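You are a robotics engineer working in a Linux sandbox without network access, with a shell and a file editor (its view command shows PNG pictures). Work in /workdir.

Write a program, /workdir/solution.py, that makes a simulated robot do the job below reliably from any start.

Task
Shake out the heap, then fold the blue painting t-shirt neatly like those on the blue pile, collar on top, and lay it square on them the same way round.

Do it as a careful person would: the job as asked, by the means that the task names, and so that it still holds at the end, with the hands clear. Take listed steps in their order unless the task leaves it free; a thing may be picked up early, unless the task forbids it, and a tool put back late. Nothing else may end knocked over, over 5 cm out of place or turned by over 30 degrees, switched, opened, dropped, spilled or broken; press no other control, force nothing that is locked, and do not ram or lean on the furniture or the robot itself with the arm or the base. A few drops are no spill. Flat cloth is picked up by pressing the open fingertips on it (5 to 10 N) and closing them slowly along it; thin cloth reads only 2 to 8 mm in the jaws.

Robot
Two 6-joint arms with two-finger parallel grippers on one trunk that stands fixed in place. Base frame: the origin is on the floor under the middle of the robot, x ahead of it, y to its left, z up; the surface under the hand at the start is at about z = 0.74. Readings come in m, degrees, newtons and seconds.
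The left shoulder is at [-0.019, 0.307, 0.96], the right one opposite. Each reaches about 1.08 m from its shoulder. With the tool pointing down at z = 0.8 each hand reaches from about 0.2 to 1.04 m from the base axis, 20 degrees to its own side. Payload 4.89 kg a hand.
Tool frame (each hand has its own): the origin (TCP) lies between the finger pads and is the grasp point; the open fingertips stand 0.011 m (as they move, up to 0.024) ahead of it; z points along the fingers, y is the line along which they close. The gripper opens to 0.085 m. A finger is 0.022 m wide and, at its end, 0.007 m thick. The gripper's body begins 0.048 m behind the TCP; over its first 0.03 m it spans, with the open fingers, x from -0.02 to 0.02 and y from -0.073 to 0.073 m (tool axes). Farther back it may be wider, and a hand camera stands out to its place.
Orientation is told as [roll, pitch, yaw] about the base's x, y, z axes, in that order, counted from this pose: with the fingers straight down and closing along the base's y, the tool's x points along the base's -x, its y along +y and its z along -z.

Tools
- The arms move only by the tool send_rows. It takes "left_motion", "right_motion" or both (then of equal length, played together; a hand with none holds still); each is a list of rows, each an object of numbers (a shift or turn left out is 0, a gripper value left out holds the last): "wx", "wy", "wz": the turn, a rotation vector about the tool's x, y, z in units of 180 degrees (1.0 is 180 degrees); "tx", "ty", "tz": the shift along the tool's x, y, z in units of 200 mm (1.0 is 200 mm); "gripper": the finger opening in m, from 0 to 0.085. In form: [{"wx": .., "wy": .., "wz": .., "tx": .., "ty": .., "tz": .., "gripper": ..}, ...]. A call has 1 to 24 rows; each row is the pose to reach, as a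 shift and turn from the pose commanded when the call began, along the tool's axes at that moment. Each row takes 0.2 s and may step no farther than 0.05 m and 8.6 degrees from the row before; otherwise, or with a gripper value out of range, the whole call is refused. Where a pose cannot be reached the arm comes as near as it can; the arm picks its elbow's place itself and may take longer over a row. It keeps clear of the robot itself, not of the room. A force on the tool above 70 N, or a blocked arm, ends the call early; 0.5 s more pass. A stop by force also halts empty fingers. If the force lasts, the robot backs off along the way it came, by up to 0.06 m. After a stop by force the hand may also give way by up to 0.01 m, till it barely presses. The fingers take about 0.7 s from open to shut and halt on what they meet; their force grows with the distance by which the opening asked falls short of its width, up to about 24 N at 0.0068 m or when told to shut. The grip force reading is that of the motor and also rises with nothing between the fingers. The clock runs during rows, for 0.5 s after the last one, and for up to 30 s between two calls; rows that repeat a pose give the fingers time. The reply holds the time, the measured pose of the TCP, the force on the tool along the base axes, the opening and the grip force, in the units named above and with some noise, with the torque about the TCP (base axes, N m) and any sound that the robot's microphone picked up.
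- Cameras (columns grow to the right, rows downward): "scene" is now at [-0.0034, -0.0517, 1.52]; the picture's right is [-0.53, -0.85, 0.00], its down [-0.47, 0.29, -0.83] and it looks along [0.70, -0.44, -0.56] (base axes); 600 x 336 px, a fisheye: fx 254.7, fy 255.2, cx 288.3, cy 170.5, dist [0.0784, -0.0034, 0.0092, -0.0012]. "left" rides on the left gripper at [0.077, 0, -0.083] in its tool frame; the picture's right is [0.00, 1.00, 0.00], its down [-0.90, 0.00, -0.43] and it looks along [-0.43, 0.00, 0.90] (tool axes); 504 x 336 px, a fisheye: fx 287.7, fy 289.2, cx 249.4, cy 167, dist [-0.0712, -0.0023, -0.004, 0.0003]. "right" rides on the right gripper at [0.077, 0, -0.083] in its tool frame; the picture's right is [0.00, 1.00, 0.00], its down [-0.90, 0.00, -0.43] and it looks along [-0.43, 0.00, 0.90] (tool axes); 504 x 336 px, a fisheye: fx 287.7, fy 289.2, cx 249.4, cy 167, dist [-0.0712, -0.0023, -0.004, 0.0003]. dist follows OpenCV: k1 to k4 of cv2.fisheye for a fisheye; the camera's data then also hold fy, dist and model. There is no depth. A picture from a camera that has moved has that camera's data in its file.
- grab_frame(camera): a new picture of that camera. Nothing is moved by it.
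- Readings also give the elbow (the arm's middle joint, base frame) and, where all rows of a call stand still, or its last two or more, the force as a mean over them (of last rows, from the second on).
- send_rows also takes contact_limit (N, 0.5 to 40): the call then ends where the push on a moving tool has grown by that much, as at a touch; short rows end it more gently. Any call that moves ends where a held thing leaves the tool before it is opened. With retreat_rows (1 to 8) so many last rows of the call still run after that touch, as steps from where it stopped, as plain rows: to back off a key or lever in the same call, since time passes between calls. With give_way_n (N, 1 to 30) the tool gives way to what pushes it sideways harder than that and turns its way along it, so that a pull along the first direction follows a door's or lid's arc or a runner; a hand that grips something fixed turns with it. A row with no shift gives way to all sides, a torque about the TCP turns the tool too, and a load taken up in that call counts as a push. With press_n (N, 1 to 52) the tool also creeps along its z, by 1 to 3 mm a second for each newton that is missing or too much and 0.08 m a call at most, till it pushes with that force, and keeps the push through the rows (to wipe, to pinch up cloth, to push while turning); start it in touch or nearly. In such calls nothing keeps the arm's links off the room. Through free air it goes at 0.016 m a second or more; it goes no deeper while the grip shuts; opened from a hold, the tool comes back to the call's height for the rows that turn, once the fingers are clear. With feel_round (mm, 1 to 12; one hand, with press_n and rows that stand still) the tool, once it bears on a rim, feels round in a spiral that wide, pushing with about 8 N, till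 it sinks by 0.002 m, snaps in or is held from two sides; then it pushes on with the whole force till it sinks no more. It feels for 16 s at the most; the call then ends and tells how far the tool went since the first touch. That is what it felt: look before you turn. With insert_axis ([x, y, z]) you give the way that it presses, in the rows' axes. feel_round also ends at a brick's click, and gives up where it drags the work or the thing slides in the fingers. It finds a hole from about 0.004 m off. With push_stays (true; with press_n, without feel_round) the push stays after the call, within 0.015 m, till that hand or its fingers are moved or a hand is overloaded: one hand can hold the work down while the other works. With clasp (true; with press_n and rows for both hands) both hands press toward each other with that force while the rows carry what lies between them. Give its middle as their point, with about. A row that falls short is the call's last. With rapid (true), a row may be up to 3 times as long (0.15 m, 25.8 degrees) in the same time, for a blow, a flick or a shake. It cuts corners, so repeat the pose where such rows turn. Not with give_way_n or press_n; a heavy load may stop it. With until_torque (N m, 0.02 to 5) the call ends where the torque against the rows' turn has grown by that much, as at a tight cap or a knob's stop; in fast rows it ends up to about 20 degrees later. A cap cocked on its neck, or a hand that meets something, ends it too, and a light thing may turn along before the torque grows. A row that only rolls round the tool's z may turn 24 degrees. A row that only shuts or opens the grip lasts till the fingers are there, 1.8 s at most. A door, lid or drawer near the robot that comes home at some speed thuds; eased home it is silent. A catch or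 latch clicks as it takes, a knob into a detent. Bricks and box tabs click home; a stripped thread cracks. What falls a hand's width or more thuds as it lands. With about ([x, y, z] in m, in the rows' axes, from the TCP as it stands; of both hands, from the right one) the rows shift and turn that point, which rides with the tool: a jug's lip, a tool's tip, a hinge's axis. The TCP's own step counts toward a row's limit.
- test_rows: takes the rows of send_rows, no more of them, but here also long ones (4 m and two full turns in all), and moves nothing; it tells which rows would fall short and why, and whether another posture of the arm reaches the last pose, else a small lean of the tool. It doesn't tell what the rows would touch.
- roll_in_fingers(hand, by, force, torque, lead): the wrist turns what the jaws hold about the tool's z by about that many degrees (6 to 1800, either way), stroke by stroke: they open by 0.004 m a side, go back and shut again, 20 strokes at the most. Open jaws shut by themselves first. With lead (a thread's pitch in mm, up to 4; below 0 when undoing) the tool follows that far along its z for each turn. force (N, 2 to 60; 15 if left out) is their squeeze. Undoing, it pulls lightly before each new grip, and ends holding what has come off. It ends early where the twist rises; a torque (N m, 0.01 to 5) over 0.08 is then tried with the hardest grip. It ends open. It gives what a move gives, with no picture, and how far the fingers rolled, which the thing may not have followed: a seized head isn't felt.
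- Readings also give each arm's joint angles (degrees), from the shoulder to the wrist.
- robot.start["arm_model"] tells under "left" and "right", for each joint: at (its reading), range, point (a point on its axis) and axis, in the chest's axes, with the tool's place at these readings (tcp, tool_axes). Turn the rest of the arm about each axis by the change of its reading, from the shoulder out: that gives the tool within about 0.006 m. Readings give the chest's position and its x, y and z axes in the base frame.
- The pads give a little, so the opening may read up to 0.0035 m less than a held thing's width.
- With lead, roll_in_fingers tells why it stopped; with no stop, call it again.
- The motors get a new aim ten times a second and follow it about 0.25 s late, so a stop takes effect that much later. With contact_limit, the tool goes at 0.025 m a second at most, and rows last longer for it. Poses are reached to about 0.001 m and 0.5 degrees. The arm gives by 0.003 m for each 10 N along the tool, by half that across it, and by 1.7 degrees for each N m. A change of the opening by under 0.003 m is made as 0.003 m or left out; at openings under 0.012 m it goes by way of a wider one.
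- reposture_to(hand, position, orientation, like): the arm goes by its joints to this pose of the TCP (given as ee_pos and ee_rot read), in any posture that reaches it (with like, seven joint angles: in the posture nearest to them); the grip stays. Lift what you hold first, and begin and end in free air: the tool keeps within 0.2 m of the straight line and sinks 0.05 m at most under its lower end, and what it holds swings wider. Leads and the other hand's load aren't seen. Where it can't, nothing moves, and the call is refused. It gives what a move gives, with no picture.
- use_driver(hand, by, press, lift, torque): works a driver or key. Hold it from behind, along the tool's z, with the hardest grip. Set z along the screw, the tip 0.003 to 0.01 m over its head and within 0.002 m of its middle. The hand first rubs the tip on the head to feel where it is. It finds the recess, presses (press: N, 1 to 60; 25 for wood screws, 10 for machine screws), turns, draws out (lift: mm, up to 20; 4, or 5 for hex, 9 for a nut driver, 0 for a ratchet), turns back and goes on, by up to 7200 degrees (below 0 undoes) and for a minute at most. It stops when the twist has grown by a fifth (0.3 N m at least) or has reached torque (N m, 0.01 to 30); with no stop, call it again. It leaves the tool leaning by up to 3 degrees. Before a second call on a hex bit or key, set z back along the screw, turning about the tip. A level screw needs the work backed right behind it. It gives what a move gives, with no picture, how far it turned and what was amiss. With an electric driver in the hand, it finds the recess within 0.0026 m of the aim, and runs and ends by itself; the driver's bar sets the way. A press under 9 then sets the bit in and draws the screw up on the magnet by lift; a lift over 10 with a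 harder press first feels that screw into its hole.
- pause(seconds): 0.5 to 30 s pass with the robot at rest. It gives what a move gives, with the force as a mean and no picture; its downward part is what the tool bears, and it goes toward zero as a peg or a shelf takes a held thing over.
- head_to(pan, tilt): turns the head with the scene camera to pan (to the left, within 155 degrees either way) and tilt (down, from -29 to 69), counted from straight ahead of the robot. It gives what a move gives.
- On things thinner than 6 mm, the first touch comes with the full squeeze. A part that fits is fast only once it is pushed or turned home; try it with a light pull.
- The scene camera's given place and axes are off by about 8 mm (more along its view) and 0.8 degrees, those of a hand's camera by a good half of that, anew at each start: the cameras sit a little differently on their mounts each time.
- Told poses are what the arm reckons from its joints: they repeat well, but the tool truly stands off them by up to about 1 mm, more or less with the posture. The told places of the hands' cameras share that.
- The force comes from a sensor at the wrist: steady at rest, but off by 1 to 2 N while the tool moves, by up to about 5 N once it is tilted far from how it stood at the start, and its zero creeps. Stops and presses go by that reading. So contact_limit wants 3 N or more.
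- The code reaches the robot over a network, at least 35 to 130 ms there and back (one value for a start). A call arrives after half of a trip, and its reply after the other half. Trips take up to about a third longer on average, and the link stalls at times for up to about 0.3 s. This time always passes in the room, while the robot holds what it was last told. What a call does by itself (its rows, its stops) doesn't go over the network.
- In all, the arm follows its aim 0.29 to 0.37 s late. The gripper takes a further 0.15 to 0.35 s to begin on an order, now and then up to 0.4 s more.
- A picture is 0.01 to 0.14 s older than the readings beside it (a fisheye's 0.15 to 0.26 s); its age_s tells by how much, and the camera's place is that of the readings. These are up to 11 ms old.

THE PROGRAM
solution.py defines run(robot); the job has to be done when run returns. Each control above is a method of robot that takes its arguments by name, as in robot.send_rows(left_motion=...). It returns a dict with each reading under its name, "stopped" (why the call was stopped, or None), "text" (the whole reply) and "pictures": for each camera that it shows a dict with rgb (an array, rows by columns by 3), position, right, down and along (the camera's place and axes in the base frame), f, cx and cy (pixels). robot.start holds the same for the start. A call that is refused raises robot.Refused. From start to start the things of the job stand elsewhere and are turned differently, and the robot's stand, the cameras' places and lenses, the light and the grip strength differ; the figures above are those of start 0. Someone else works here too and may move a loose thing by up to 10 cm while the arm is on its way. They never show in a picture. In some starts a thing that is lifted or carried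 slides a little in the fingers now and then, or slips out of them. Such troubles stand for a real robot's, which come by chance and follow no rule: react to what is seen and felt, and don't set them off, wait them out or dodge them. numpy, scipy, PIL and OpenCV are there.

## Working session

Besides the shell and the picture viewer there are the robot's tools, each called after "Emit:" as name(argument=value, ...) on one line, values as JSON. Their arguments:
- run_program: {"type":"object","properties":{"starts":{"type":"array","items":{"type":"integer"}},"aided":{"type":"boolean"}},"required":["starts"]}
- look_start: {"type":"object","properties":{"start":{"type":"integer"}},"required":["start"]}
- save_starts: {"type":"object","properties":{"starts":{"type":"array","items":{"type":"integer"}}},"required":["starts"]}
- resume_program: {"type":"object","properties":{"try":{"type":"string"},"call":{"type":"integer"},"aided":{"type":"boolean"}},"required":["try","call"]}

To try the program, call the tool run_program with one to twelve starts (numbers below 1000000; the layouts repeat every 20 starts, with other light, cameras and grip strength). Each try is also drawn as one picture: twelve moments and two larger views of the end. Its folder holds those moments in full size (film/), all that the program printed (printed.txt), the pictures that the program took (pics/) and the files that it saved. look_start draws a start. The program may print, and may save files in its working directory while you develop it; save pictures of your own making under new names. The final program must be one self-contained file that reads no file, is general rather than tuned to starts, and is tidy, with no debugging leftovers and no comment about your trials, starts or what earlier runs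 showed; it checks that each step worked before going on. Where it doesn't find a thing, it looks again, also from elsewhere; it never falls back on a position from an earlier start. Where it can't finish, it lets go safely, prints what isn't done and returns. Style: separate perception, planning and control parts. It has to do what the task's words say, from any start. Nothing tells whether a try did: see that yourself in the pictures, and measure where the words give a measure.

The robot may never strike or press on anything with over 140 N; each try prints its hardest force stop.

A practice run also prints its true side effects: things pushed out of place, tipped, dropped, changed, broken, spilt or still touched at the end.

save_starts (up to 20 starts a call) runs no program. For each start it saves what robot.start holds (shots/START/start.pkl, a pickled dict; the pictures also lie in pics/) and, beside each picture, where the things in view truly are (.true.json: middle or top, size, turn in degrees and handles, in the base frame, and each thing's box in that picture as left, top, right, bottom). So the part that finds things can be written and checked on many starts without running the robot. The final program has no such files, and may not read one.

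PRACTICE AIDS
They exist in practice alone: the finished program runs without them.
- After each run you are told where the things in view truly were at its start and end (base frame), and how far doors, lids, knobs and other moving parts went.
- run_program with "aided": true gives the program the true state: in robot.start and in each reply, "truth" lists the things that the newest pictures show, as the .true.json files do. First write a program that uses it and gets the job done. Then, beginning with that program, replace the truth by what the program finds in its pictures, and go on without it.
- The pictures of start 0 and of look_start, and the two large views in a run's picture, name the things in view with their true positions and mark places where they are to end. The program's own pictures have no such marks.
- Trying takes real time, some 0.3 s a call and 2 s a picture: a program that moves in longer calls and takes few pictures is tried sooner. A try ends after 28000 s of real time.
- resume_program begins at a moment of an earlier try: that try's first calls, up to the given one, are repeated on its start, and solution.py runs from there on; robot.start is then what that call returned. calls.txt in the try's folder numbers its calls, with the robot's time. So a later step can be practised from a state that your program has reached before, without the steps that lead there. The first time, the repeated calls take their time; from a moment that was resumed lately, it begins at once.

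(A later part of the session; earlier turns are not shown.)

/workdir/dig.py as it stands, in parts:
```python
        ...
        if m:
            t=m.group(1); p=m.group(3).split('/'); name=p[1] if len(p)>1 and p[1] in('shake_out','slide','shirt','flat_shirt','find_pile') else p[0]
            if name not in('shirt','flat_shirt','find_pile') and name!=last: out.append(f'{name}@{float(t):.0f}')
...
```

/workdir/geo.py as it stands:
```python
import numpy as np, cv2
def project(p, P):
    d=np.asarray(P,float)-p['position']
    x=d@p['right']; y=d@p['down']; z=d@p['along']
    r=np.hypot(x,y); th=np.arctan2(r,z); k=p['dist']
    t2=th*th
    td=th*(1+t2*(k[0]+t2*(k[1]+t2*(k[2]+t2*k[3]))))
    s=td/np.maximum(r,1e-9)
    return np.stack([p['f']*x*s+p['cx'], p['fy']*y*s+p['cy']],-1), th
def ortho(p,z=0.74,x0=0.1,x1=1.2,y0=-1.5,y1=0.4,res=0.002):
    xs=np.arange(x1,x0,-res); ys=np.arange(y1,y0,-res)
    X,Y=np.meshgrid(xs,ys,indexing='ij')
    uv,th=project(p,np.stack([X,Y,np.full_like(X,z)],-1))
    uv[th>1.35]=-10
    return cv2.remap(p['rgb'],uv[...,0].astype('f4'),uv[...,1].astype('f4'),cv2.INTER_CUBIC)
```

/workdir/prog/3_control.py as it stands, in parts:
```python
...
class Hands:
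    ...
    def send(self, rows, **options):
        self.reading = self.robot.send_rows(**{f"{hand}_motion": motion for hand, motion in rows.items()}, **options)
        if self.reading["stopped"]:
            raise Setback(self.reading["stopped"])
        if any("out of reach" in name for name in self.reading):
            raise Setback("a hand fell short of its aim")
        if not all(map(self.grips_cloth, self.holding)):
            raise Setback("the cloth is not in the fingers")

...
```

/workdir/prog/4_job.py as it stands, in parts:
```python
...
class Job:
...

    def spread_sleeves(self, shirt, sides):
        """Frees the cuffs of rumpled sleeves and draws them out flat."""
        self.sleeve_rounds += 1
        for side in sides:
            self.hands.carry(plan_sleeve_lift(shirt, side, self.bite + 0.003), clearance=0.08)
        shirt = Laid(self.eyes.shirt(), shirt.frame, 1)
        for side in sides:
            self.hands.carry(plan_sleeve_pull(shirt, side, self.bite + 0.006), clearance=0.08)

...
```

Emit:
run_program(starts=[0,1,3,4,6,7,8,9,13,15,16,17], aided=true)

```text
start 0: the program ran to its end; ended at 291 s after 165 calls; force stops 0; side effects: none; picture: runs/018_start0/film.png
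truly, at the start (base frame, m): blue painting t-shirt middle [0.592, -0.39, 0.772], its own corners (two of the hem, then the upper outer ends) [[0.671, -0.384, 0.741], [0.599, -0.393, 0.741], [0.543, -0.291, 0.741], [0.647, -0.466, 0.741]], the middle of its top edge [0.508, -0.366, 0.745], 20% lying open; folded blue t-shirt middle [0.705, -0.018, 0.771], turned -97.0 degrees; folded blue t-shirt middle [0.715, -0.022, 0.75], turned -99.0 degrees
truly, at the end (base frame, m): blue painting t-shirt middle [0.69, -0.02, 0.797], its own corners (two of the hem, then the upper outer ends) [[0.802, -0.007, 0.798], [0.8, -0.056, 0.798], [0.684, -0.073, 0.796], [0.678, 0.028, 0.801]], the middle of its top edge [0.783, -0.033, 0.787], 26% lying open; folded blue t-shirt middle [0.705, -0.018, 0.771], turned -97.0 degrees; folded blue t-shirt middle [0.715, -0.022, 0.75], turned -99.0 degrees
truly, parts that move: door lever turns from 0 (shut) to 40 (open) degrees: -0 at the start, -0 to -0 on the way, -0 at the end; light switch rocker turns from -7 (shut) to 7 (open) degrees: 7 at the start, 7 to 7 on the way, 7 at the end

start 1: the program ran to its end; ended at 27 s after 25 calls; force stops 0; side effects: none; picture: runs/018_start1/film.png
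truly, at the start (base frame, m): blue painting t-shirt middle [0.592, -0.39, 0.772], its own corners (two of the hem, then the upper outer ends) [[0.671, -0.384, 0.741], [0.599, -0.393, 0.741], [0.543, -0.291, 0.741], [0.647, -0.466, 0.741]], the middle of its top edge [0.508, -0.366, 0.745], 20% lying open; folded blue t-shirt middle [0.811, -0.124, 0.771], turned -88.0 degrees; folded blue t-shirt middle [0.821, -0.119, 0.75], turned -90.0 degrees
truly, at the end (base frame, m): blue painting t-shirt middle [0.592, -0.39, 0.772], its own corners (two of the hem, then the upper outer ends) [[0.671, -0.384, 0.741], [0.599, -0.393, 0.741], [0.543, -0.291, 0.741], [0.647, -0.466, 0.741]], the middle of its top edge [0.508, -0.366, 0.745], 20% lying open; light switch rocker middle [1.084, -0.05, 1.193], turned to 7.0 degrees (shut -7.0, open 7.0)
truly, parts that move: light switch rocker turns from -7 (shut) to 7 (open) degrees: 7 at the start, 7 to 7 on the way, 7 at the end

start 3: the program ran to its end; ended at 283 s after 151 calls; force stops 0; side effects: none; picture: runs/018_start3/film.png
truly, at the start (base frame, m): blue painting t-shirt middle [0.592, -0.39, 0.772], its own corners (two of the hem, then the upper outer ends) [[0.671, -0.384, 0.741], [0.599, -0.393, 0.741], [0.543, -0.291, 0.741], [0.647, -0.466, 0.741]], the middle of its top edge [0.508, -0.366, 0.745], 20% lying open; folded blue t-shirt middle [0.727, -0.118, 0.771], turned -80.0 degrees; folded blue t-shirt middle [0.739, -0.106, 0.75], turned -83.0 degrees
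truly, at the end (base frame, m): blue painting t-shirt middle [0.711, -0.118, 0.796], its own corners (two of the hem, then the upper outer ends) [[0.81, -0.079, 0.791], [0.813, -0.116, 0.797], [0.732, -0.147, 0.792], [0.694, -0.125, 0.802]], the middle of its top edge [0.813, -0.109, 0.802], 27% lying open; folded blue t-shirt middle [0.728, -0.118, 0.771], turned -80.0 degrees; folded blue t-shirt middle [0.739, -0.106, 0.75], turned -83.0 degrees; light switch rocker middle [1.084, -0.05, 1.193], turned to 7.0 degrees (shut -7.0, open 7.0)
truly, parts that move: light switch rocker turns from -7 (shut) to 7 (open) degrees: 7 at the start, 7 to 7 on the way, 7 at the end

start 4: the program ran to its end; ended at 344 s after 168 calls; force stops 0; side effects: smock is still touched; picture: runs/018_start4/film.png
truly, at the start (base frame, m): blue painting t-shirt middle [0.598, -0.369, 0.772], its own corners (two of the hem, then the upper outer ends) [[0.519, -0.376, 0.741], [0.591, -0.367, 0.741], [0.647, -0.468, 0.741], [0.543, -0.294, 0.741]], the middle of its top edge [0.682, -0.394, 0.745], 20% lying open; folded blue t-shirt middle [0.663, -0.058, 0.771], turned -105.0 degrees; folded blue t-shirt middle [0.672, -0.058, 0.75], turned -108.0 degrees
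truly, at the end (base frame, m): blue painting t-shirt middle [0.56, -0.414, 1.053], its own corners (two of the hem, then the upper outer ends) [[0.57, -0.468, 0.801], [0.548, -0.249, 0.894], [0.548, -0.29, 1.223], [0.611, -0.466, 1.042]], the middle of its top edge [0.544, -0.507, 1.227], 14% lying open

start 6: the program ran to its end; ended at 271 s after 143 calls; force stops 0; side effects: none; picture: runs/018_start6/film.png
truly, at the start (base frame, m): blue painting t-shirt middle [0.592, -0.39, 0.772], its own corners (two of the hem, then the upper outer ends) [[0.671, -0.384, 0.741], [0.599, -0.393, 0.741], [0.543, -0.291, 0.741], [0.647, -0.466, 0.741]], the middle of its top edge [0.508, -0.366, 0.745], 20% lying open; folded blue t-shirt middle [0.794, -0.119, 0.771], turned -87.0 degrees; folded blue t-shirt middle [0.806, -0.114, 0.75], turned -89.0 degrees
truly, at the end (base frame, m): blue painting t-shirt middle [0.777, -0.119, 0.796], its own corners (two of the hem, then the upper outer ends) [[0.88, -0.085, 0.796], [0.885, -0.143, 0.796], [0.801, -0.181, 0.802], [0.763, -0.066, 0.798]], the middle of its top edge [0.876, -0.124, 0.788], 27% lying open; folded blue t-shirt middle [0.794, -0.121, 0.771], turned -87.0 degrees; folded blue t-shirt middle [0.805, -0.115, 0.75], turned -90.0 degrees; light switch rocker middle [1.084, -0.05, 1.193], turned to 7.0 degrees (shut -7.0, open 7.0)
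truly, parts that move: light switch rocker turns from -7 (shut) to 7 (open) degrees: 7 at the start, 7 to 7 on the way, 7 at the end; door lever turns from 0 (shut) to 40 (open) degrees: -0 at the start, -0 to -0 on the way, -0 at the end

start 7: the program ran to its end; ended at 279 s after 152 calls; force stops 0; side effects: none; picture: runs/018_start7/film.png
truly, at the start (base frame, m): blue painting t-shirt middle [0.592, -0.39, 0.772], its own corners (two of the hem, then the upper outer ends) [[0.671, -0.384, 0.741], [0.599, -0.393, 0.741], [0.543, -0.291, 0.741], [0.647, -0.466, 0.741]], the middle of its top edge [0.508, -0.366, 0.745], 20% lying open
truly, at the end (base frame, m): blue painting t-shirt middle [0.692, -0.054, 0.797], its own corners (two of the hem, then the upper outer ends) [[0.801, -0.033, 0.798], [0.8, -0.088, 0.791], [0.705, -0.101, 0.8], [0.668, -0.05, 0.798]], the middle of its top edge [0.789, -0.047, 0.794], 26% lying open; folded blue t-shirt middle [0.706, -0.058, 0.771], turned -87.0 degrees; folded blue t-shirt middle [0.716, -0.053, 0.75], turned -90.0 degrees
truly, parts that move: light switch rocker turns from -7 (shut) to 7 (open) degrees: 7 at the start, 7 to 7 on the way, 7 at the end

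start 8: the program ran to its end; ended at 310 s after 167 calls; force stops 0; side effects: none; picture: runs/018_start8/film.png
truly, at the start (base frame, m): blue painting t-shirt middle [0.592, -0.39, 0.772], its own corners (two of the hem, then the upper outer ends) [[0.671, -0.384, 0.741], [0.599, -0.393, 0.741], [0.543, -0.291, 0.741], [0.647, -0.466, 0.741]], the middle of its top edge [0.508, -0.366, 0.745], 20% lying open; folded blue t-shirt middle [0.773, -0.039, 0.771], turned -70.0 degrees; folded blue t-shirt middle [0.782, -0.03, 0.75], turned -72.0 degrees
truly, at the end (base frame, m): blue painting t-shirt middle [0.752, -0.032, 0.796], its own corners (two of the hem, then the upper outer ends) [[0.832, 0.009, 0.795], [0.878, -0.058, 0.802], [0.735, -0.103, 0.803], [0.747, 0.028, 0.794]], the middle of its top edge [0.857, -0.028, 0.788], 29% lying open; folded blue t-shirt middle [0.773, -0.039, 0.771], turned -70.0 degrees; folded blue t-shirt middle [0.782, -0.03, 0.75], turned -72.0 degrees
truly, parts that move: light switch rocker turns from -7 (shut) to 7 (open) degrees: 7 at the start, 7 to 7 on the way, 7 at the end; door lever turns from 0 (shut) to 40 (open) degrees: -0 at the start, -0 to -0 on the way, -0 at the end

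start 9: the program ran to its end; ended at 288 s after 152 calls; force stops 0; side effects: none; picture: runs/018_start9/film.png
truly, at the start (base frame, m): blue painting t-shirt middle [0.598, -0.369, 0.772], its own corners (two of the hem, then the upper outer ends) [[0.519, -0.376, 0.741], [0.591, -0.367, 0.741], [0.647, -0.468, 0.741], [0.543, -0.294, 0.741]], the middle of its top edge [0.682, -0.394, 0.745], 20% lying open; folded blue t-shirt middle [0.659, -0.066, 0.771], turned -79.0 degrees
truly, at the end (base frame, m): blue painting t-shirt middle [0.648, -0.07, 0.797], its own corners (two of the hem, then the upper outer ends) [[0.728, -0.019, 0.792], [0.732, -0.073, 0.795], [0.649, -0.121, 0.795], [0.642, -0.083, 0.806]], the middle of its top edge [0.75, -0.046, 0.797], 26% lying open; folded blue t-shirt middle [0.659, -0.066, 0.771], turned -79.0 degrees; folded blue t-shirt middle [0.669, -0.054, 0.75], turned -82.0 degrees

start 13: the program ran to its end; ended at 313 s after 166 calls; force stops 0; side effects: none; picture: runs/018_start13/film.png
truly, at the start (base frame, m): blue painting t-shirt middle [0.598, -0.369, 0.772], its own corners (two of the hem, then the upper outer ends) [[0.519, -0.376, 0.741], [0.591, -0.367, 0.741], [0.647, -0.468, 0.741], [0.543, -0.294, 0.741]], the middle of its top edge [0.682, -0.394, 0.745], 20% lying open; folded blue t-shirt middle [0.655, -0.052, 0.771], turned -97.0 degrees; folded blue t-shirt middle [0.664, -0.056, 0.75], turned -100.0 degrees
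truly, at the end (base frame, m): blue painting t-shirt middle [0.627, -0.052, 0.798], its own corners (two of the hem, then the upper outer ends) [[0.714, -0.041, 0.792], [0.727, -0.08, 0.785], [0.637, -0.089, 0.791], [0.595, -0.031, 0.787]], the middle of its top edge [0.729, -0.064, 0.787], 27% lying open; folded blue t-shirt middle [0.655, -0.052, 0.771], turned -97.0 degrees; folded blue t-shirt middle [0.664, -0.056, 0.75], turned -100.0 degrees

start 15: the program ran to its end; ended at 253 s after 131 calls; force stops 0; side effects: none; picture: runs/018_start15/film.png
truly, at the start (base frame, m): blue painting t-shirt middle [0.592, -0.39, 0.772], its own corners (two of the hem, then the upper outer ends) [[0.671, -0.384, 0.741], [0.599, -0.393, 0.741], [0.543, -0.291, 0.741], [0.647, -0.466, 0.741]], the middle of its top edge [0.508, -0.366, 0.745], 20% lying open; folded blue t-shirt middle [0.656, -0.06, 0.771], turned -74.0 degrees; folded blue t-shirt middle [0.665, -0.048, 0.75], turned -76.0 degrees
truly, at the end (base frame, m): blue painting t-shirt middle [0.646, -0.057, 0.797], its own corners (two of the hem, then the upper outer ends) [[0.742, 0.002, 0.789], [0.768, -0.058, 0.794], [0.627, -0.1, 0.799], [0.657, -0.08, 0.808]], the middle of its top edge [0.742, -0.042, 0.788], 28% lying open; folded blue t-shirt middle [0.656, -0.06, 0.771], turned -74.0 degrees; folded blue t-shirt middle [0.665, -0.048, 0.75], turned -76.0 degrees

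start 16: the program ran to its end; ended at 312 s after 168 calls; force stops 0; side effects: none; picture: runs/018_start16/film.png
truly, at the start (base frame, m): blue painting t-shirt middle [0.598, -0.369, 0.772], its own corners (two of the hem, then the upper outer ends) [[0.519, -0.376, 0.741], [0.591, -0.367, 0.741], [0.647, -0.468, 0.741], [0.543, -0.294, 0.741]], the middle of its top edge [0.682, -0.394, 0.745], 20% lying open; folded blue t-shirt middle [0.781, -0.004, 0.771], turned -91.0 degrees; folded blue t-shirt middle [0.791, -0.001, 0.75], turned -93.0 degrees
truly, at the end (base frame, m): blue painting t-shirt middle [0.766, 0.007, 0.797], its own corners (two of the hem, then the upper outer ends) [[0.855, 0.013, 0.792], [0.834, -0.036, 0.801], [0.764, -0.001, 0.788], [0.758, 0.028, 0.789]], the middle of its top edge [0.873, -0.008, 0.792], 26% lying open; folded blue t-shirt middle [0.781, -0.004, 0.771], turned -91.0 degrees; folded blue t-shirt middle [0.791, -0.001, 0.75], turned -93.0 degrees
truly, parts that move: light switch rocker turns from -7 (shut) to 7 (open) degrees: 7 at the start, 7 to 7 on the way, 7 at the end; door lever turns from 0 (shut) to 40 (open) degrees: -0 at the start, -0 to -0 on the way, -0 at the end

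start 17: the program ran to its end; ended at 289 s after 158 calls; force stops 0; side effects: none; picture: runs/018_start17/film.png
truly, at the start (base frame, m): blue painting t-shirt middle [0.592, -0.39, 0.772], its own corners (two of the hem, then the upper outer ends) [[0.671, -0.384, 0.741], [0.599, -0.393, 0.741], [0.543, -0.291, 0.741], [0.647, -0.466, 0.741]], the middle of its top edge [0.508, -0.366, 0.745], 20% lying open; folded blue t-shirt middle [0.679, -0.044, 0.771], turned -111.0 degrees; folded blue t-shirt middle [0.688, -0.04, 0.75], turned -114.0 degrees
truly, at the end (base frame, m): blue painting t-shirt middle [0.661, -0.057, 0.788], its own corners (two of the hem, then the upper outer ends) [[0.773, -0.018, 0.797], [0.726, -0.122, 0.79], [0.683, -0.192, 0.749], [0.661, 0.022, 0.791]], the middle of its top edge [0.773, -0.058, 0.791], 33% lying open; folded blue t-shirt middle [0.679, -0.044, 0.771], turned -111.0 degrees; folded blue t-shirt middle [0.688, -0.04, 0.75], turned -114.0 degrees
truly, parts that move: door lever turns from 0 (shut) to 40 (open) degrees: -0 at the start, -0 to -0 on the way, -0 at the end
```

```bash
cd /workdir && python dig.py 018 | sed 's/survey@2 //; s/shake_out/SO/g; s/spread_sleeves/SS/g; s/the cloth is not in the fingers/miss/g; s/fold_//g'; tail -12 runs/018_start1/log.txt | cut -c1-250; python ov.py 5 0.001 0.32 0.80 018 0:-1 3:-1 6:-1 7:-1 8:-1 9:-1 13:-1 15:-1 16:-1 17:-1
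```

```text
== runs/018_start0
  <8> {open None} SO@28 g4.0,3.5 s=425:1.2 <9> <10> {open 1.000 .320 .285 F F} SO@72 g4.0,4.0 s=321:2.8 <11> {open 1.000 .318 .431 F T} slide@103 <12> {laid .984 .519 -.316 -80.636 .322 .431} {sleeves -.210 -.138 F .187 -.107 F .006 .431} near_side@115 g2.5 g2.7 <13> g4.5 g3.2 <14> <15> {laid 1.000 .495 -.366 -70.000 .322 .431} <16> {open .993 .322 .431 F T} slide@167 <17> {laid .963 .523 -.326 -80.636 .324 .433} {sleeves -.230 -.103 F .245 -.101 T -.002 .431} near_side@177 g3.2 <18> g3.5 <19> {laid .965 .509 -.338 -83.363 .326 .431} {sleeves -.235 -.097 T .243 -.109 T .004 .431} near_side@201 g2.7,4.0 <20> {laid .995 .522 -.333 -79.954 .246 .437} {crease -.123 -.123 -.040 .435} far_side@216 g2.5,3.2 <21> {laid .980 .500 -.329 -80.295 .174 .437} slide@231 <22> {pile .701 -.018 -6.229 .176 .209 .036} <23> {laid .987 .755 -.378 183.363 .174 .439} drape@249 g3.2,3.2 <24> <25> {draped -.006 -.320 .000 .089 -.089} onto_pile@275 <26> inspect@291 <27> {placed -.003 -.014 2.000}
== runs/018_start1
  <8> <9> _run_module_as_main@26 {PRINT Not done: the pile of folded shirts is not to be seen}
== runs/018_start3
  <8> {open None} SO@29 g4.0,3.2 s=450:1.8 <9> <10> {open 1.000 .314 .287 F F} SO@76 g2.9,3.6 s=317:2.4 <11> {open 1.000 .318 .433 F T} slide@112 <12> {laid 1.000 .521 -.318 -82.000 .318 .429} {sleeves -.240 -.109 T .207 -.128 F .006 .429} near_side@124 g2.5 <13> g4.0 <14> {laid 1.000 .529 -.325 -74.636 .318 .429} {sleeves -.238 -.114 T .224 -.096 F .001 .427} near_side@150 g2.9 <15> g4.0 <16> {laid 1.000 .543 -.331 -66.317 .318 .429} <17> {open 1.000 .318 .429 F T} slide@177 <18> {laid 1.000 .528 -.318 -82.000 .314 .431} {sleeves -.238 -.118 T .241 -.100 T -.002 .429} near_side@187 g4.3,3.6 <19> {laid 1.000 .553 -.313 -85.000 .250 .433} {crease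 -.131 -.115 -.025 .433} far_side@206 g3.6,4.3 <20> {laid .950 .533 -.309 -85.275 .176 .431} slide@226 <21> {pile .721 -.118 8.647 .176 .212 .036} <22> {laid .940 .753 -.376 183.635 .174 .435} drape@242 g3.2,2.5 <23> <24> {draped .000 -.324 .000 .089 -.089} onto_pile@266 <25> inspect@283 <26> {placed -.002 -.013 .000}
== runs/018_start4
  <8> {open None} SO@29 g4.0,4.8 s=450:2.2 <9> <10> {open 1.000 .314 .293 T F} SO@74 g3.6,4.0 s=315:3.7 <11> {open 1.000 .310 .407 F T} slide@110 <12> {laid 1.000 .534 -.324 -82.954 .314 .405} {sleeves -.205 -.127 F .193 -.084 F .000 .400} near_side@125 g2.4 g2.0 <13> g3.6 g1.6 <14> {laid 1.000 .542 -.335 -82.682 .314 .405} {sleeves -.241 -.110 T .239 -.104 T .005 .402} near_side@173 g4.0,3.2 <15> {laid .975 .567 -.326 -81.593 .238 .411} {crease -.122 -.112 -.036 .407} far_side@193 g2.0,2.4 <16> {laid 1.000 .554 -.319 -83.236 .186 .411} slide@210 <17> {pile .661 -.057 -14.036 .174 .208 .038} <18> {laid .995 .761 -.371 184.726 .186 .417} drape@227 g2.0,1.6 {!! miss} put_down@237 <19> {laid 1.000 .583 -.385 185.000 .194 .215} <20> {open None} SO@245 g6.0,3.6 s=275:2.5 <21> {open None} open_out@279 g3.6 <22> {open None} SO@296 g2.8,2.8 s=275:1.9 <23> {open None} SO@332 g3.6,4.0 {time limit}
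== runs/018_start6
  <8> {open None} SO@29 g4.1,3.1 s=450:1.9 <9> {open 1.000 .318 .297 F F} SO@73 g4.1,3.7 s=319:3.6 <10> <11> {open 1.000 .318 .433 F T} slide@110 <12> {laid 1.000 .520 -.318 -80.636 .318 .427} {sleeves -.240 -.115 T .185 -.119 F .006 .427} near_side@122 g2.0 <13> g2.7 <14> {laid 1.000 .538 -.327 -67.000 .318 .429} <15> {open 1.000 .318 .429 F T} slide@150 <16> {laid 1.000 .530 -.319 -82.000 .318 .429} {sleeves -.239 -.118 T .232 -.102 T .001 .428} near_side@161 g2.7,2.7 <17> {laid 1.000 .551 -.315 -82.955 .250 .431} {crease -.128 -.118 -.022 .431} far_side@182 g3.1,3.1 <18> {laid .977 .533 -.308 -83.023 .182 .435} slide@198 <19> {pile .790 -.120 2.489 .174 .212 .036} <20> {laid .970 .754 -.376 183.636 .182 .437} drape@215 g0.0,1.7 {!! miss} put_down@221 <21> {laid .982 .758 -.379 183.023 .182 .429} drape@228 g2.0,3.7 <22> <23> {draped -.013 -.323 4.579 .093 -.093} onto_pile@253 <24> inspect@271 <25> {placed .001 -.010 .000}
== runs/018_start7
  <8> {open None} SO@28 g4.0,3.2 s=450:2.0 <9> <10> {open .980 .314 .287 F F} SO@70 g3.2,4.4 s=303:3.5 <11> {open 1.000 .322 .431 F T} slide@105 <12> {laid 1.000 .518 -.314 -80.636 .318 .429} {sleeves -.243 -.098 T .182 -.100 F .012 .428} near_side@118 g2.8 <13> g4.0 <14> {laid 1.000 .554 -.324 -76.954 .318 .429} {sleeves -.243 -.103 T .223 -.104 F .006 .428} near_side@146 g2.8 <15> g2.4 <16> {laid 1.000 .594 -.332 -75.317 .318 .431} <17> {open 1.000 .318 .431 F T} slide@173 <18> {laid 1.000 .534 -.316 -83.295 .314 .435} {sleeves -.243 -.104 T .236 -.117 T .006 .434} near_side@184 g4.4,4.4 <19> {laid 1.000 .550 -.312 -82.000 .242 .435} {crease -.121 -.121 -.036 .434} far_side@203 g2.8,2.8 <20> {laid 1.000 .530 -.312 -82.000 .180 .435} slide@220 <21> {pile .704 -.057 2.182 .174 .210 .037} <22> {laid 1.000 .753 -.375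 183.363 .178 .437} drape@238 g2.8,2.4 <23> <24> {draped .007 -.325 .000 .085 -.085} onto_pile@262 <25> inspect@279 <26> {placed .016 -.005 2.000}
== runs/018_start8
  <8> <9> {open None} SO@31 g4.4,4.0 s=450:1.6 <10> {open 1.000 .316 .287 F F} SO@76 g2.9,4.0 s=319:3.2 <11> <12> {open 1.000 .320 .435 F T} slide@113 <13> {laid 1.000 .526 -.316 -80.635 .320 .431} {sleeves -.224 -.117 F .195 -.110 F .002 .430} near_side@126 g2.4 g2.0 <14> g3.5 g4.4 <15> <16> {laid 1.000 .563 -.341 -73.000 .318 .431} <17> {open 1.000 .318 .431 F T} slide@175 <18> {laid 1.000 .528 -.310 -82.000 .318 .437} {sleeves -.231 -.116 F .230 -.101 T -.002 .434} near_side@185 g2.4 <19> g4.0 <20> {laid 1.000 .522 -.329 -86.363 .318 .423} {sleeves -.181 -.093 F .233 -.072 F -.016 .408} near_side@214 g4.0,4.4 <21> {laid .985 .549 -.326 -90.045 .246 .423} {crease -.120 -.130 -.024 .417} far_side@232 g2.4,3.3 <22> {laid .975 .546 -.321 -96.726 .190 .425} slide@249 <23> {pile .771 -.039 20.229 .176 .206 .037} <24> {laid .982 .761 -.374 183.914 .190 .431} drape@266 g3.3,2.0 <25> <26> {draped .029 -.320 -5.719 .101 -.097} onto_pile@291 <27> inspect@310 <28> {placed -.000 -.012 -6.000}
== runs/018_start9
  <8> {open None} SO@29 g3.5,3.5 s=450:2.9 <9> <10> {open 1.000 .314 .289 T F} SO@72 g3.1,3.5 s=318:4.8 <11> {open 1.000 .306 .403 F T} slide@107 <12> {laid 1.000 .543 -.319 -84.318 .314 .403} {sleeves -.210 -.141 F .230 -.088 T .001 .395} near_side@120 g2.7 <13> g2.3 <14> {laid 1.000 .515 -.331 -86.635 .316 .401} {sleeves -.220 -.105 F .248 -.105 T .000 .398} near_side@148 g3.9 <15> g3.9 <16> {laid 1.000 .493 -.345 -88.273 .314 .401} <17> {open 1.000 .314 .403 F T} slide@183 <18> {laid .995 .519 -.326 -82.273 .306 .401} {sleeves -.242 -.102 T .232 -.112 T .012 .399} near_side@192 g4.3,3.5 <19> {laid .977 .544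 -.317 -79.559 .242 .407} {crease -.121 -.121 -.046 .403} far_side@213 g2.0,2.0 <20> {laid .977 .539 -.310 -82.954 .180 .411} slide@230 <21> {pile .656 -.063 11.116 .174 .206 .037} <22> {laid .958 .757 -.374 183.363 .178 .415} drape@247 g2.0,2.7 <23> <24> {draped -.015 -.303 1.144 .086 -.087} onto_pile@272 <25> inspect@288 <26> {placed .002 -.009 .000}
== runs/018_start13
  <8> {open None} SO@28 g3.6,3.6 s=475:1.2 <9> <10> {open 1.000 .318 .305 T F} SO@76 g3.9,4.4 s=321:3.3 <11> {open 1.000 .316 .433 F T} slide@112 <12> {laid 1.000 .531 -.312 -82.000 .318 .431} {sleeves -.186 -.128 F .194 -.085 F -.006 .427} near_side@127 g3.1 g1.6 <13> g3.9 g3.9 <14> <15> {laid 1.000 .539 -.324 -71.636 .318 .423} <16> {open 1.000 .318 .423 F T} slide@181 <17> {laid 1.000 .532 -.320 -81.318 .316 .425} {sleeves -.215 -.126 F .249 -.093 T -.006 .422} near_side@190 g3.1 <18> g3.6 <19> {laid 1.000 .533 -.323 -87.318 .318 .415} {sleeves -.170 -.104 F .250 -.067 F -.018 .408} near_side@221 g4.4,2.9 <20> {laid .823 .561 -.314 -93.045 .270 .427} {crease -.144 -.117 -.006 .427} far_side@240 g2.1,2.3 <21> {laid .935 .535 -.309 -93.046 .180 .429} slide@255 <22> {pile .651 -.051 -7.235 .174 .208 .038} <23> {laid .908 .751 -.372 184.591 .180 .433} drape@271 g1.6,2.9 <24> <25> {draped -.037 -.335 9.090 .075 -.076} onto_pile@296 <26> inspect@313 <27> {placed -.018 -.017 10.000}
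== runs/018_start15
  <8> {open None} SO@30 g3.6,3.6 s=475:1.5 <9> <10> {open 1.000 .316 .301 F F} SO@76 g4.0,4.4 s=318:3.0 <11> <12> {open .997 .318 .433 F T} slide@112 <13> {laid 1.000 .523 -.314 -80.977 .322 .435} {sleeves -.241 -.107 T .198 -.114 F -.002 .432} near_side@124 g2.4 <14> g4.4 <15> {laid 1.000 .533 -.323 -76.613 .320 .433} {sleeves -.239 -.116 T .232 -.095 T -.008 .430} near_side@153 g3.6,3.6 <16> {laid .997 .560 -.314 -77.636 .246 .433} {crease -.124 -.119 -.034 .432} far_side@172 g2.0,4.0 <17> {laid .997 .547 -.314 -80.363 .178 .435} slide@192 <18> {pile .654 -.061 16.032 .176 .206 .036} <19> {laid .995 .759 -.377 183.022 .178 .437} drape@210 g2.8,3.2 <20> <21> {draped .008 -.309 .000 .089 -.087} onto_pile@235 <22> inspect@253 <23> {placed .002 -.009 -2.000}
== runs/018_start16
  <8> <9> {open None} SO@31 g3.5,4.1 s=475:1.2 <10> <11> {open 1.000 .318 .307 T F} SO@76 g3.2,3.5 s=319:3.2 <12> {open .976 .314 .399 F T} slide@112 <13> {laid .991 .531 -.321 -82.272 .314 .397} {sleeves -.213 -.113 F .197 -.095 F .006 .391} near_side@127 g3.5 g2.4 <14> g3.5 g5.1 <15> {laid .995 .546 -.335 -76.954 .314 .393} {sleeves -.234 -.111 T .227 -.098 F .004 .392} near_side@178 g2.4 <16> g4.3 <17> {laid 1.000 .566 -.341 -70.275 .314 .395} <18> {open 1.000 .314 .393 F T} slide@204 <19> {laid 1.000 .530 -.314 -82.000 .312 .399} {sleeves -.232 -.116 T .241 -.101 T .000 .399} near_side@214 g4.1,4.1 <20> {laid .947 .562 -.303 -83.363 .238 .407} {crease -.117 -.122 -.030 .406} far_side@237 g2.7,2.4 <21> {laid .995 .553 -.301 -85.682 .192 .413} slide@254 <22> {pile .779 -.002 -.000 .176 .206 .036} <23> {laid .990 .762 -.370 184.252 .190 .415} drape@271 g3.5,2.4 <24> <25> {draped .013 -.309 .000 .087 -.089} onto_pile@296 <26> inspect@312 <27> {placed .019 -.013 -2.000}
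== runs/018_start17
  <8> {open None} SO@25 g3.6,3.2 s=450:2.2 <9> {open 1.000 .314 .289 F F} SO@68 g3.2,3.6 s=318:3.0 <10> {open 1.000 .318 .433 F T} slide@102 <11> {laid 1.000 .525 -.314 -81.317 .318 .433} {sleeves -.210 -.128 F .188 -.100 F .002 .432} near_side@116 g2.4 g1.2 {!! miss} put_down@132 <12> {laid 1.000 .520 -.342 -81.932 .310 .411} {sleeves -.199 -.099 F .148 -.057 F .024 .408} near_side@137 g4.1 g4.1 <13> g6.8 g0.0 {!! miss} put_down@181 <14> {laid 1.000 .491 -.374 -85.000 .318 .419} <15> {open 1.000 .318 .421 F T} slide@188 <16> {laid .913 .520 -.345 -86.539 .294 .405} {sleeves -.230 -.078 F .151 -.125 F .050 .396} near_side@198 g4.1,4.1 <17> {laid .803 .556 -.345 -87.221 .218 .397} {crease -.123 -.075 .008 .391} far_side@217 g3.2,2.7 <18> {laid .886 .536 -.335 -80.911 .192 .407} slide@231 <19> {pile .678 -.042 -20.695 .174 .206 .037} <20> {laid .891 .763 -.371 187.726 .190 .413} drape@247 g2.7,2.7 <21> <22> {draped -.062 -.328 6.856 .107 -.113} onto_pile@272 <23> inspect@289 <24> {placed .003 -.002 8.000}
   snap 7 c19
   truth [[0.6710 -0.3840 0.7410] [0.5990 -0.3930 0.7410] [0.5430 -0.2910 0.7410] [0.6470 -0.4660 0.7410]] neck [0.5080 -0.3660 0.7450] open 0.2000 top 0.8510 c [0.5920 -0.3900 0.7720]
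[23.0s/40] c20 survey/find_pile/camera/picture/move 3 stop: None l: [0.4201, 0.3407, 1.0942] [0.0, 0.0, 0.0] F[0.2, 0.0, 0.1] g0.0851 0.1 r: [0.7734, -0.1244, 1.0867] [3.3, -13.0, -0.5] F[0.1, -0.1, -1.0] g0.0847 0.2
   snap 8 c21
   truth [[0.6710 -0.3840 0.7410] [0.5990 -0.3930 0.7410] [0.5430 -0.2910 0.7410] [0.6470 -0.4660 0.7410]] neck [0.5080 -0.3660 0.7450] open 0.2000 top 0.8510 c [0.5920 -0.3900 0.7720]
[24.4s/43] c22 survey/find_pile/camera/picture/move 3 stop: None l: [0.4196, 0.3398, 1.0943] [0.0, 0.0, 0.0] F[0.7, 0.2, -0.1] g0.0851 0.0 r: [0.7725, -0.1247, 1.1862] [2.8, -12.8, -0.4] F[-0.3, 0.0, -0.5] g0.0847 0.1
   snap 9 c23
   truth [[0.6710 -0.3840 0.7410] [0.5990 -0.3930 0.7410] [0.5430 -0.2910 0.7410] [0.6470 -0.4660 0.7410]] neck [0.5080 -0.3660 0.7450] open 0.2000 top 0.8510 c [0.5920 -0.3900 0.7720]
[26.3s/46] c24 _run_module_as_main/_run_code/<module>/run/run 1 stop: None l: [0.4197, 0.3398, 1.0944] [0.0, 0.0, 0.0] F[0.1, 0.0, 0.0] g0.03 0.0 r: [0.7725, -0.1248, 1.1862] [2.8, -12.8, -0.4] F[-0.4, -0.2, -0.8] g0.0296 0.0
[27.4s/47] c25 _run_module_as_main/_run_code/<module>/run/run 2 stop: None l: [0.4194, 0.3396, 1.1441] [0.0, -0.1, 0.0] F[-0.2, 0.2, 0.1] g0.03 0.2 r: [0.7622, -0.127, 1.234] [2.8, -12.8, -0.4] F[-0.7, 0.0, -1.1] g0.0296 0.1
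   truth [[0.6710 -0.3840 0.7410] [0.5990 -0.3930 0.7410] [0.5430 -0.2910 0.7410] [0.6470 -0.4660 0.7410]] neck [0.5080 -0.3660 0.7450] open 0.2000 top 0.8510 c [0.5920 -0.3900 0.7720]
# PRINT Not done: the pile of folded shirts is not to be seen
```

View /workdir/view/s.png

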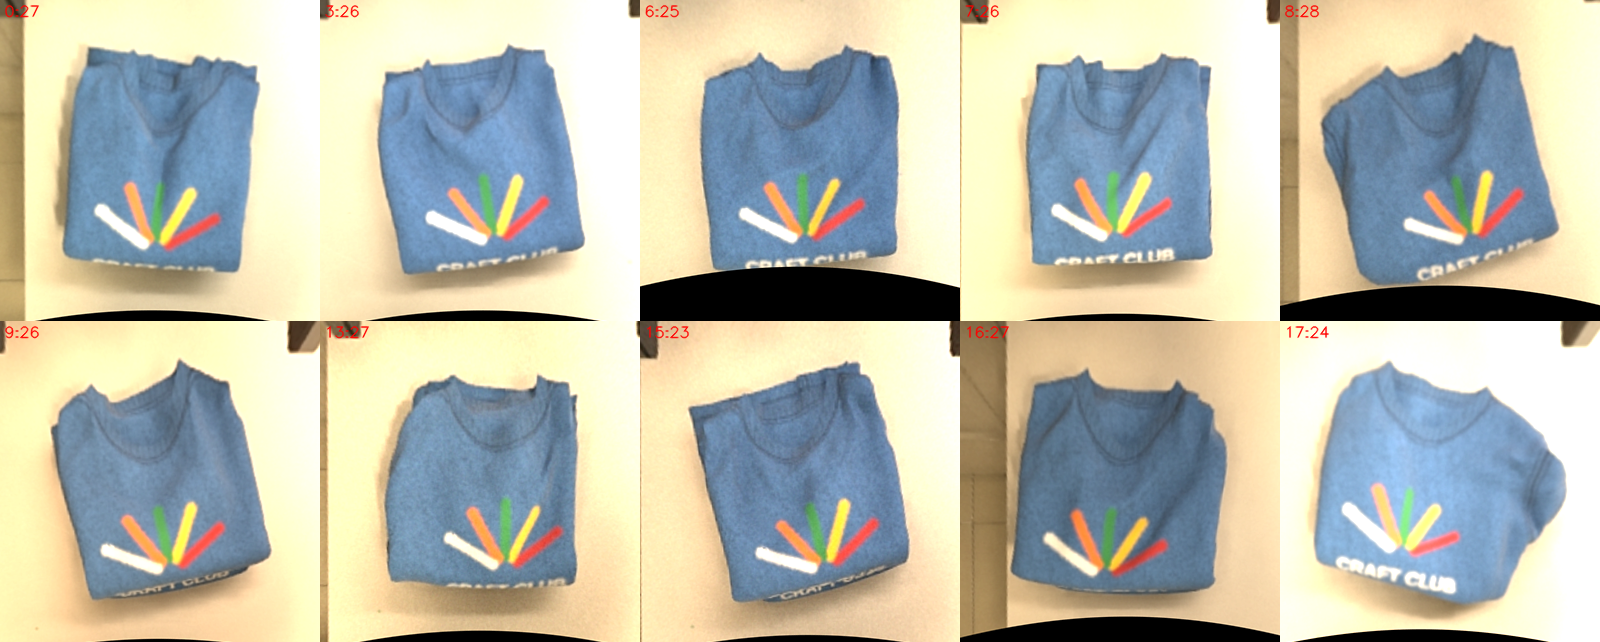

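```bash
cd /workdir && python ov.py 6 0.002 0.6 0.745 018 0:12,13,15,17,18,19 3:12,13,14,15,16,18 7:12,13,14,15,16,18 9:12,13,14,15,16,18 4:12,13,14 16:13,14,15 && cp view/s.png view/s1.png && python ov.py 6 0.002 0.6 0.745 018 8:13,14,16,18,19,20 13:12,13,15,17,18,19 17:11,12,13,14,16,17 4:18,19,21,22,23 1:7
```

```text
(no output)
```

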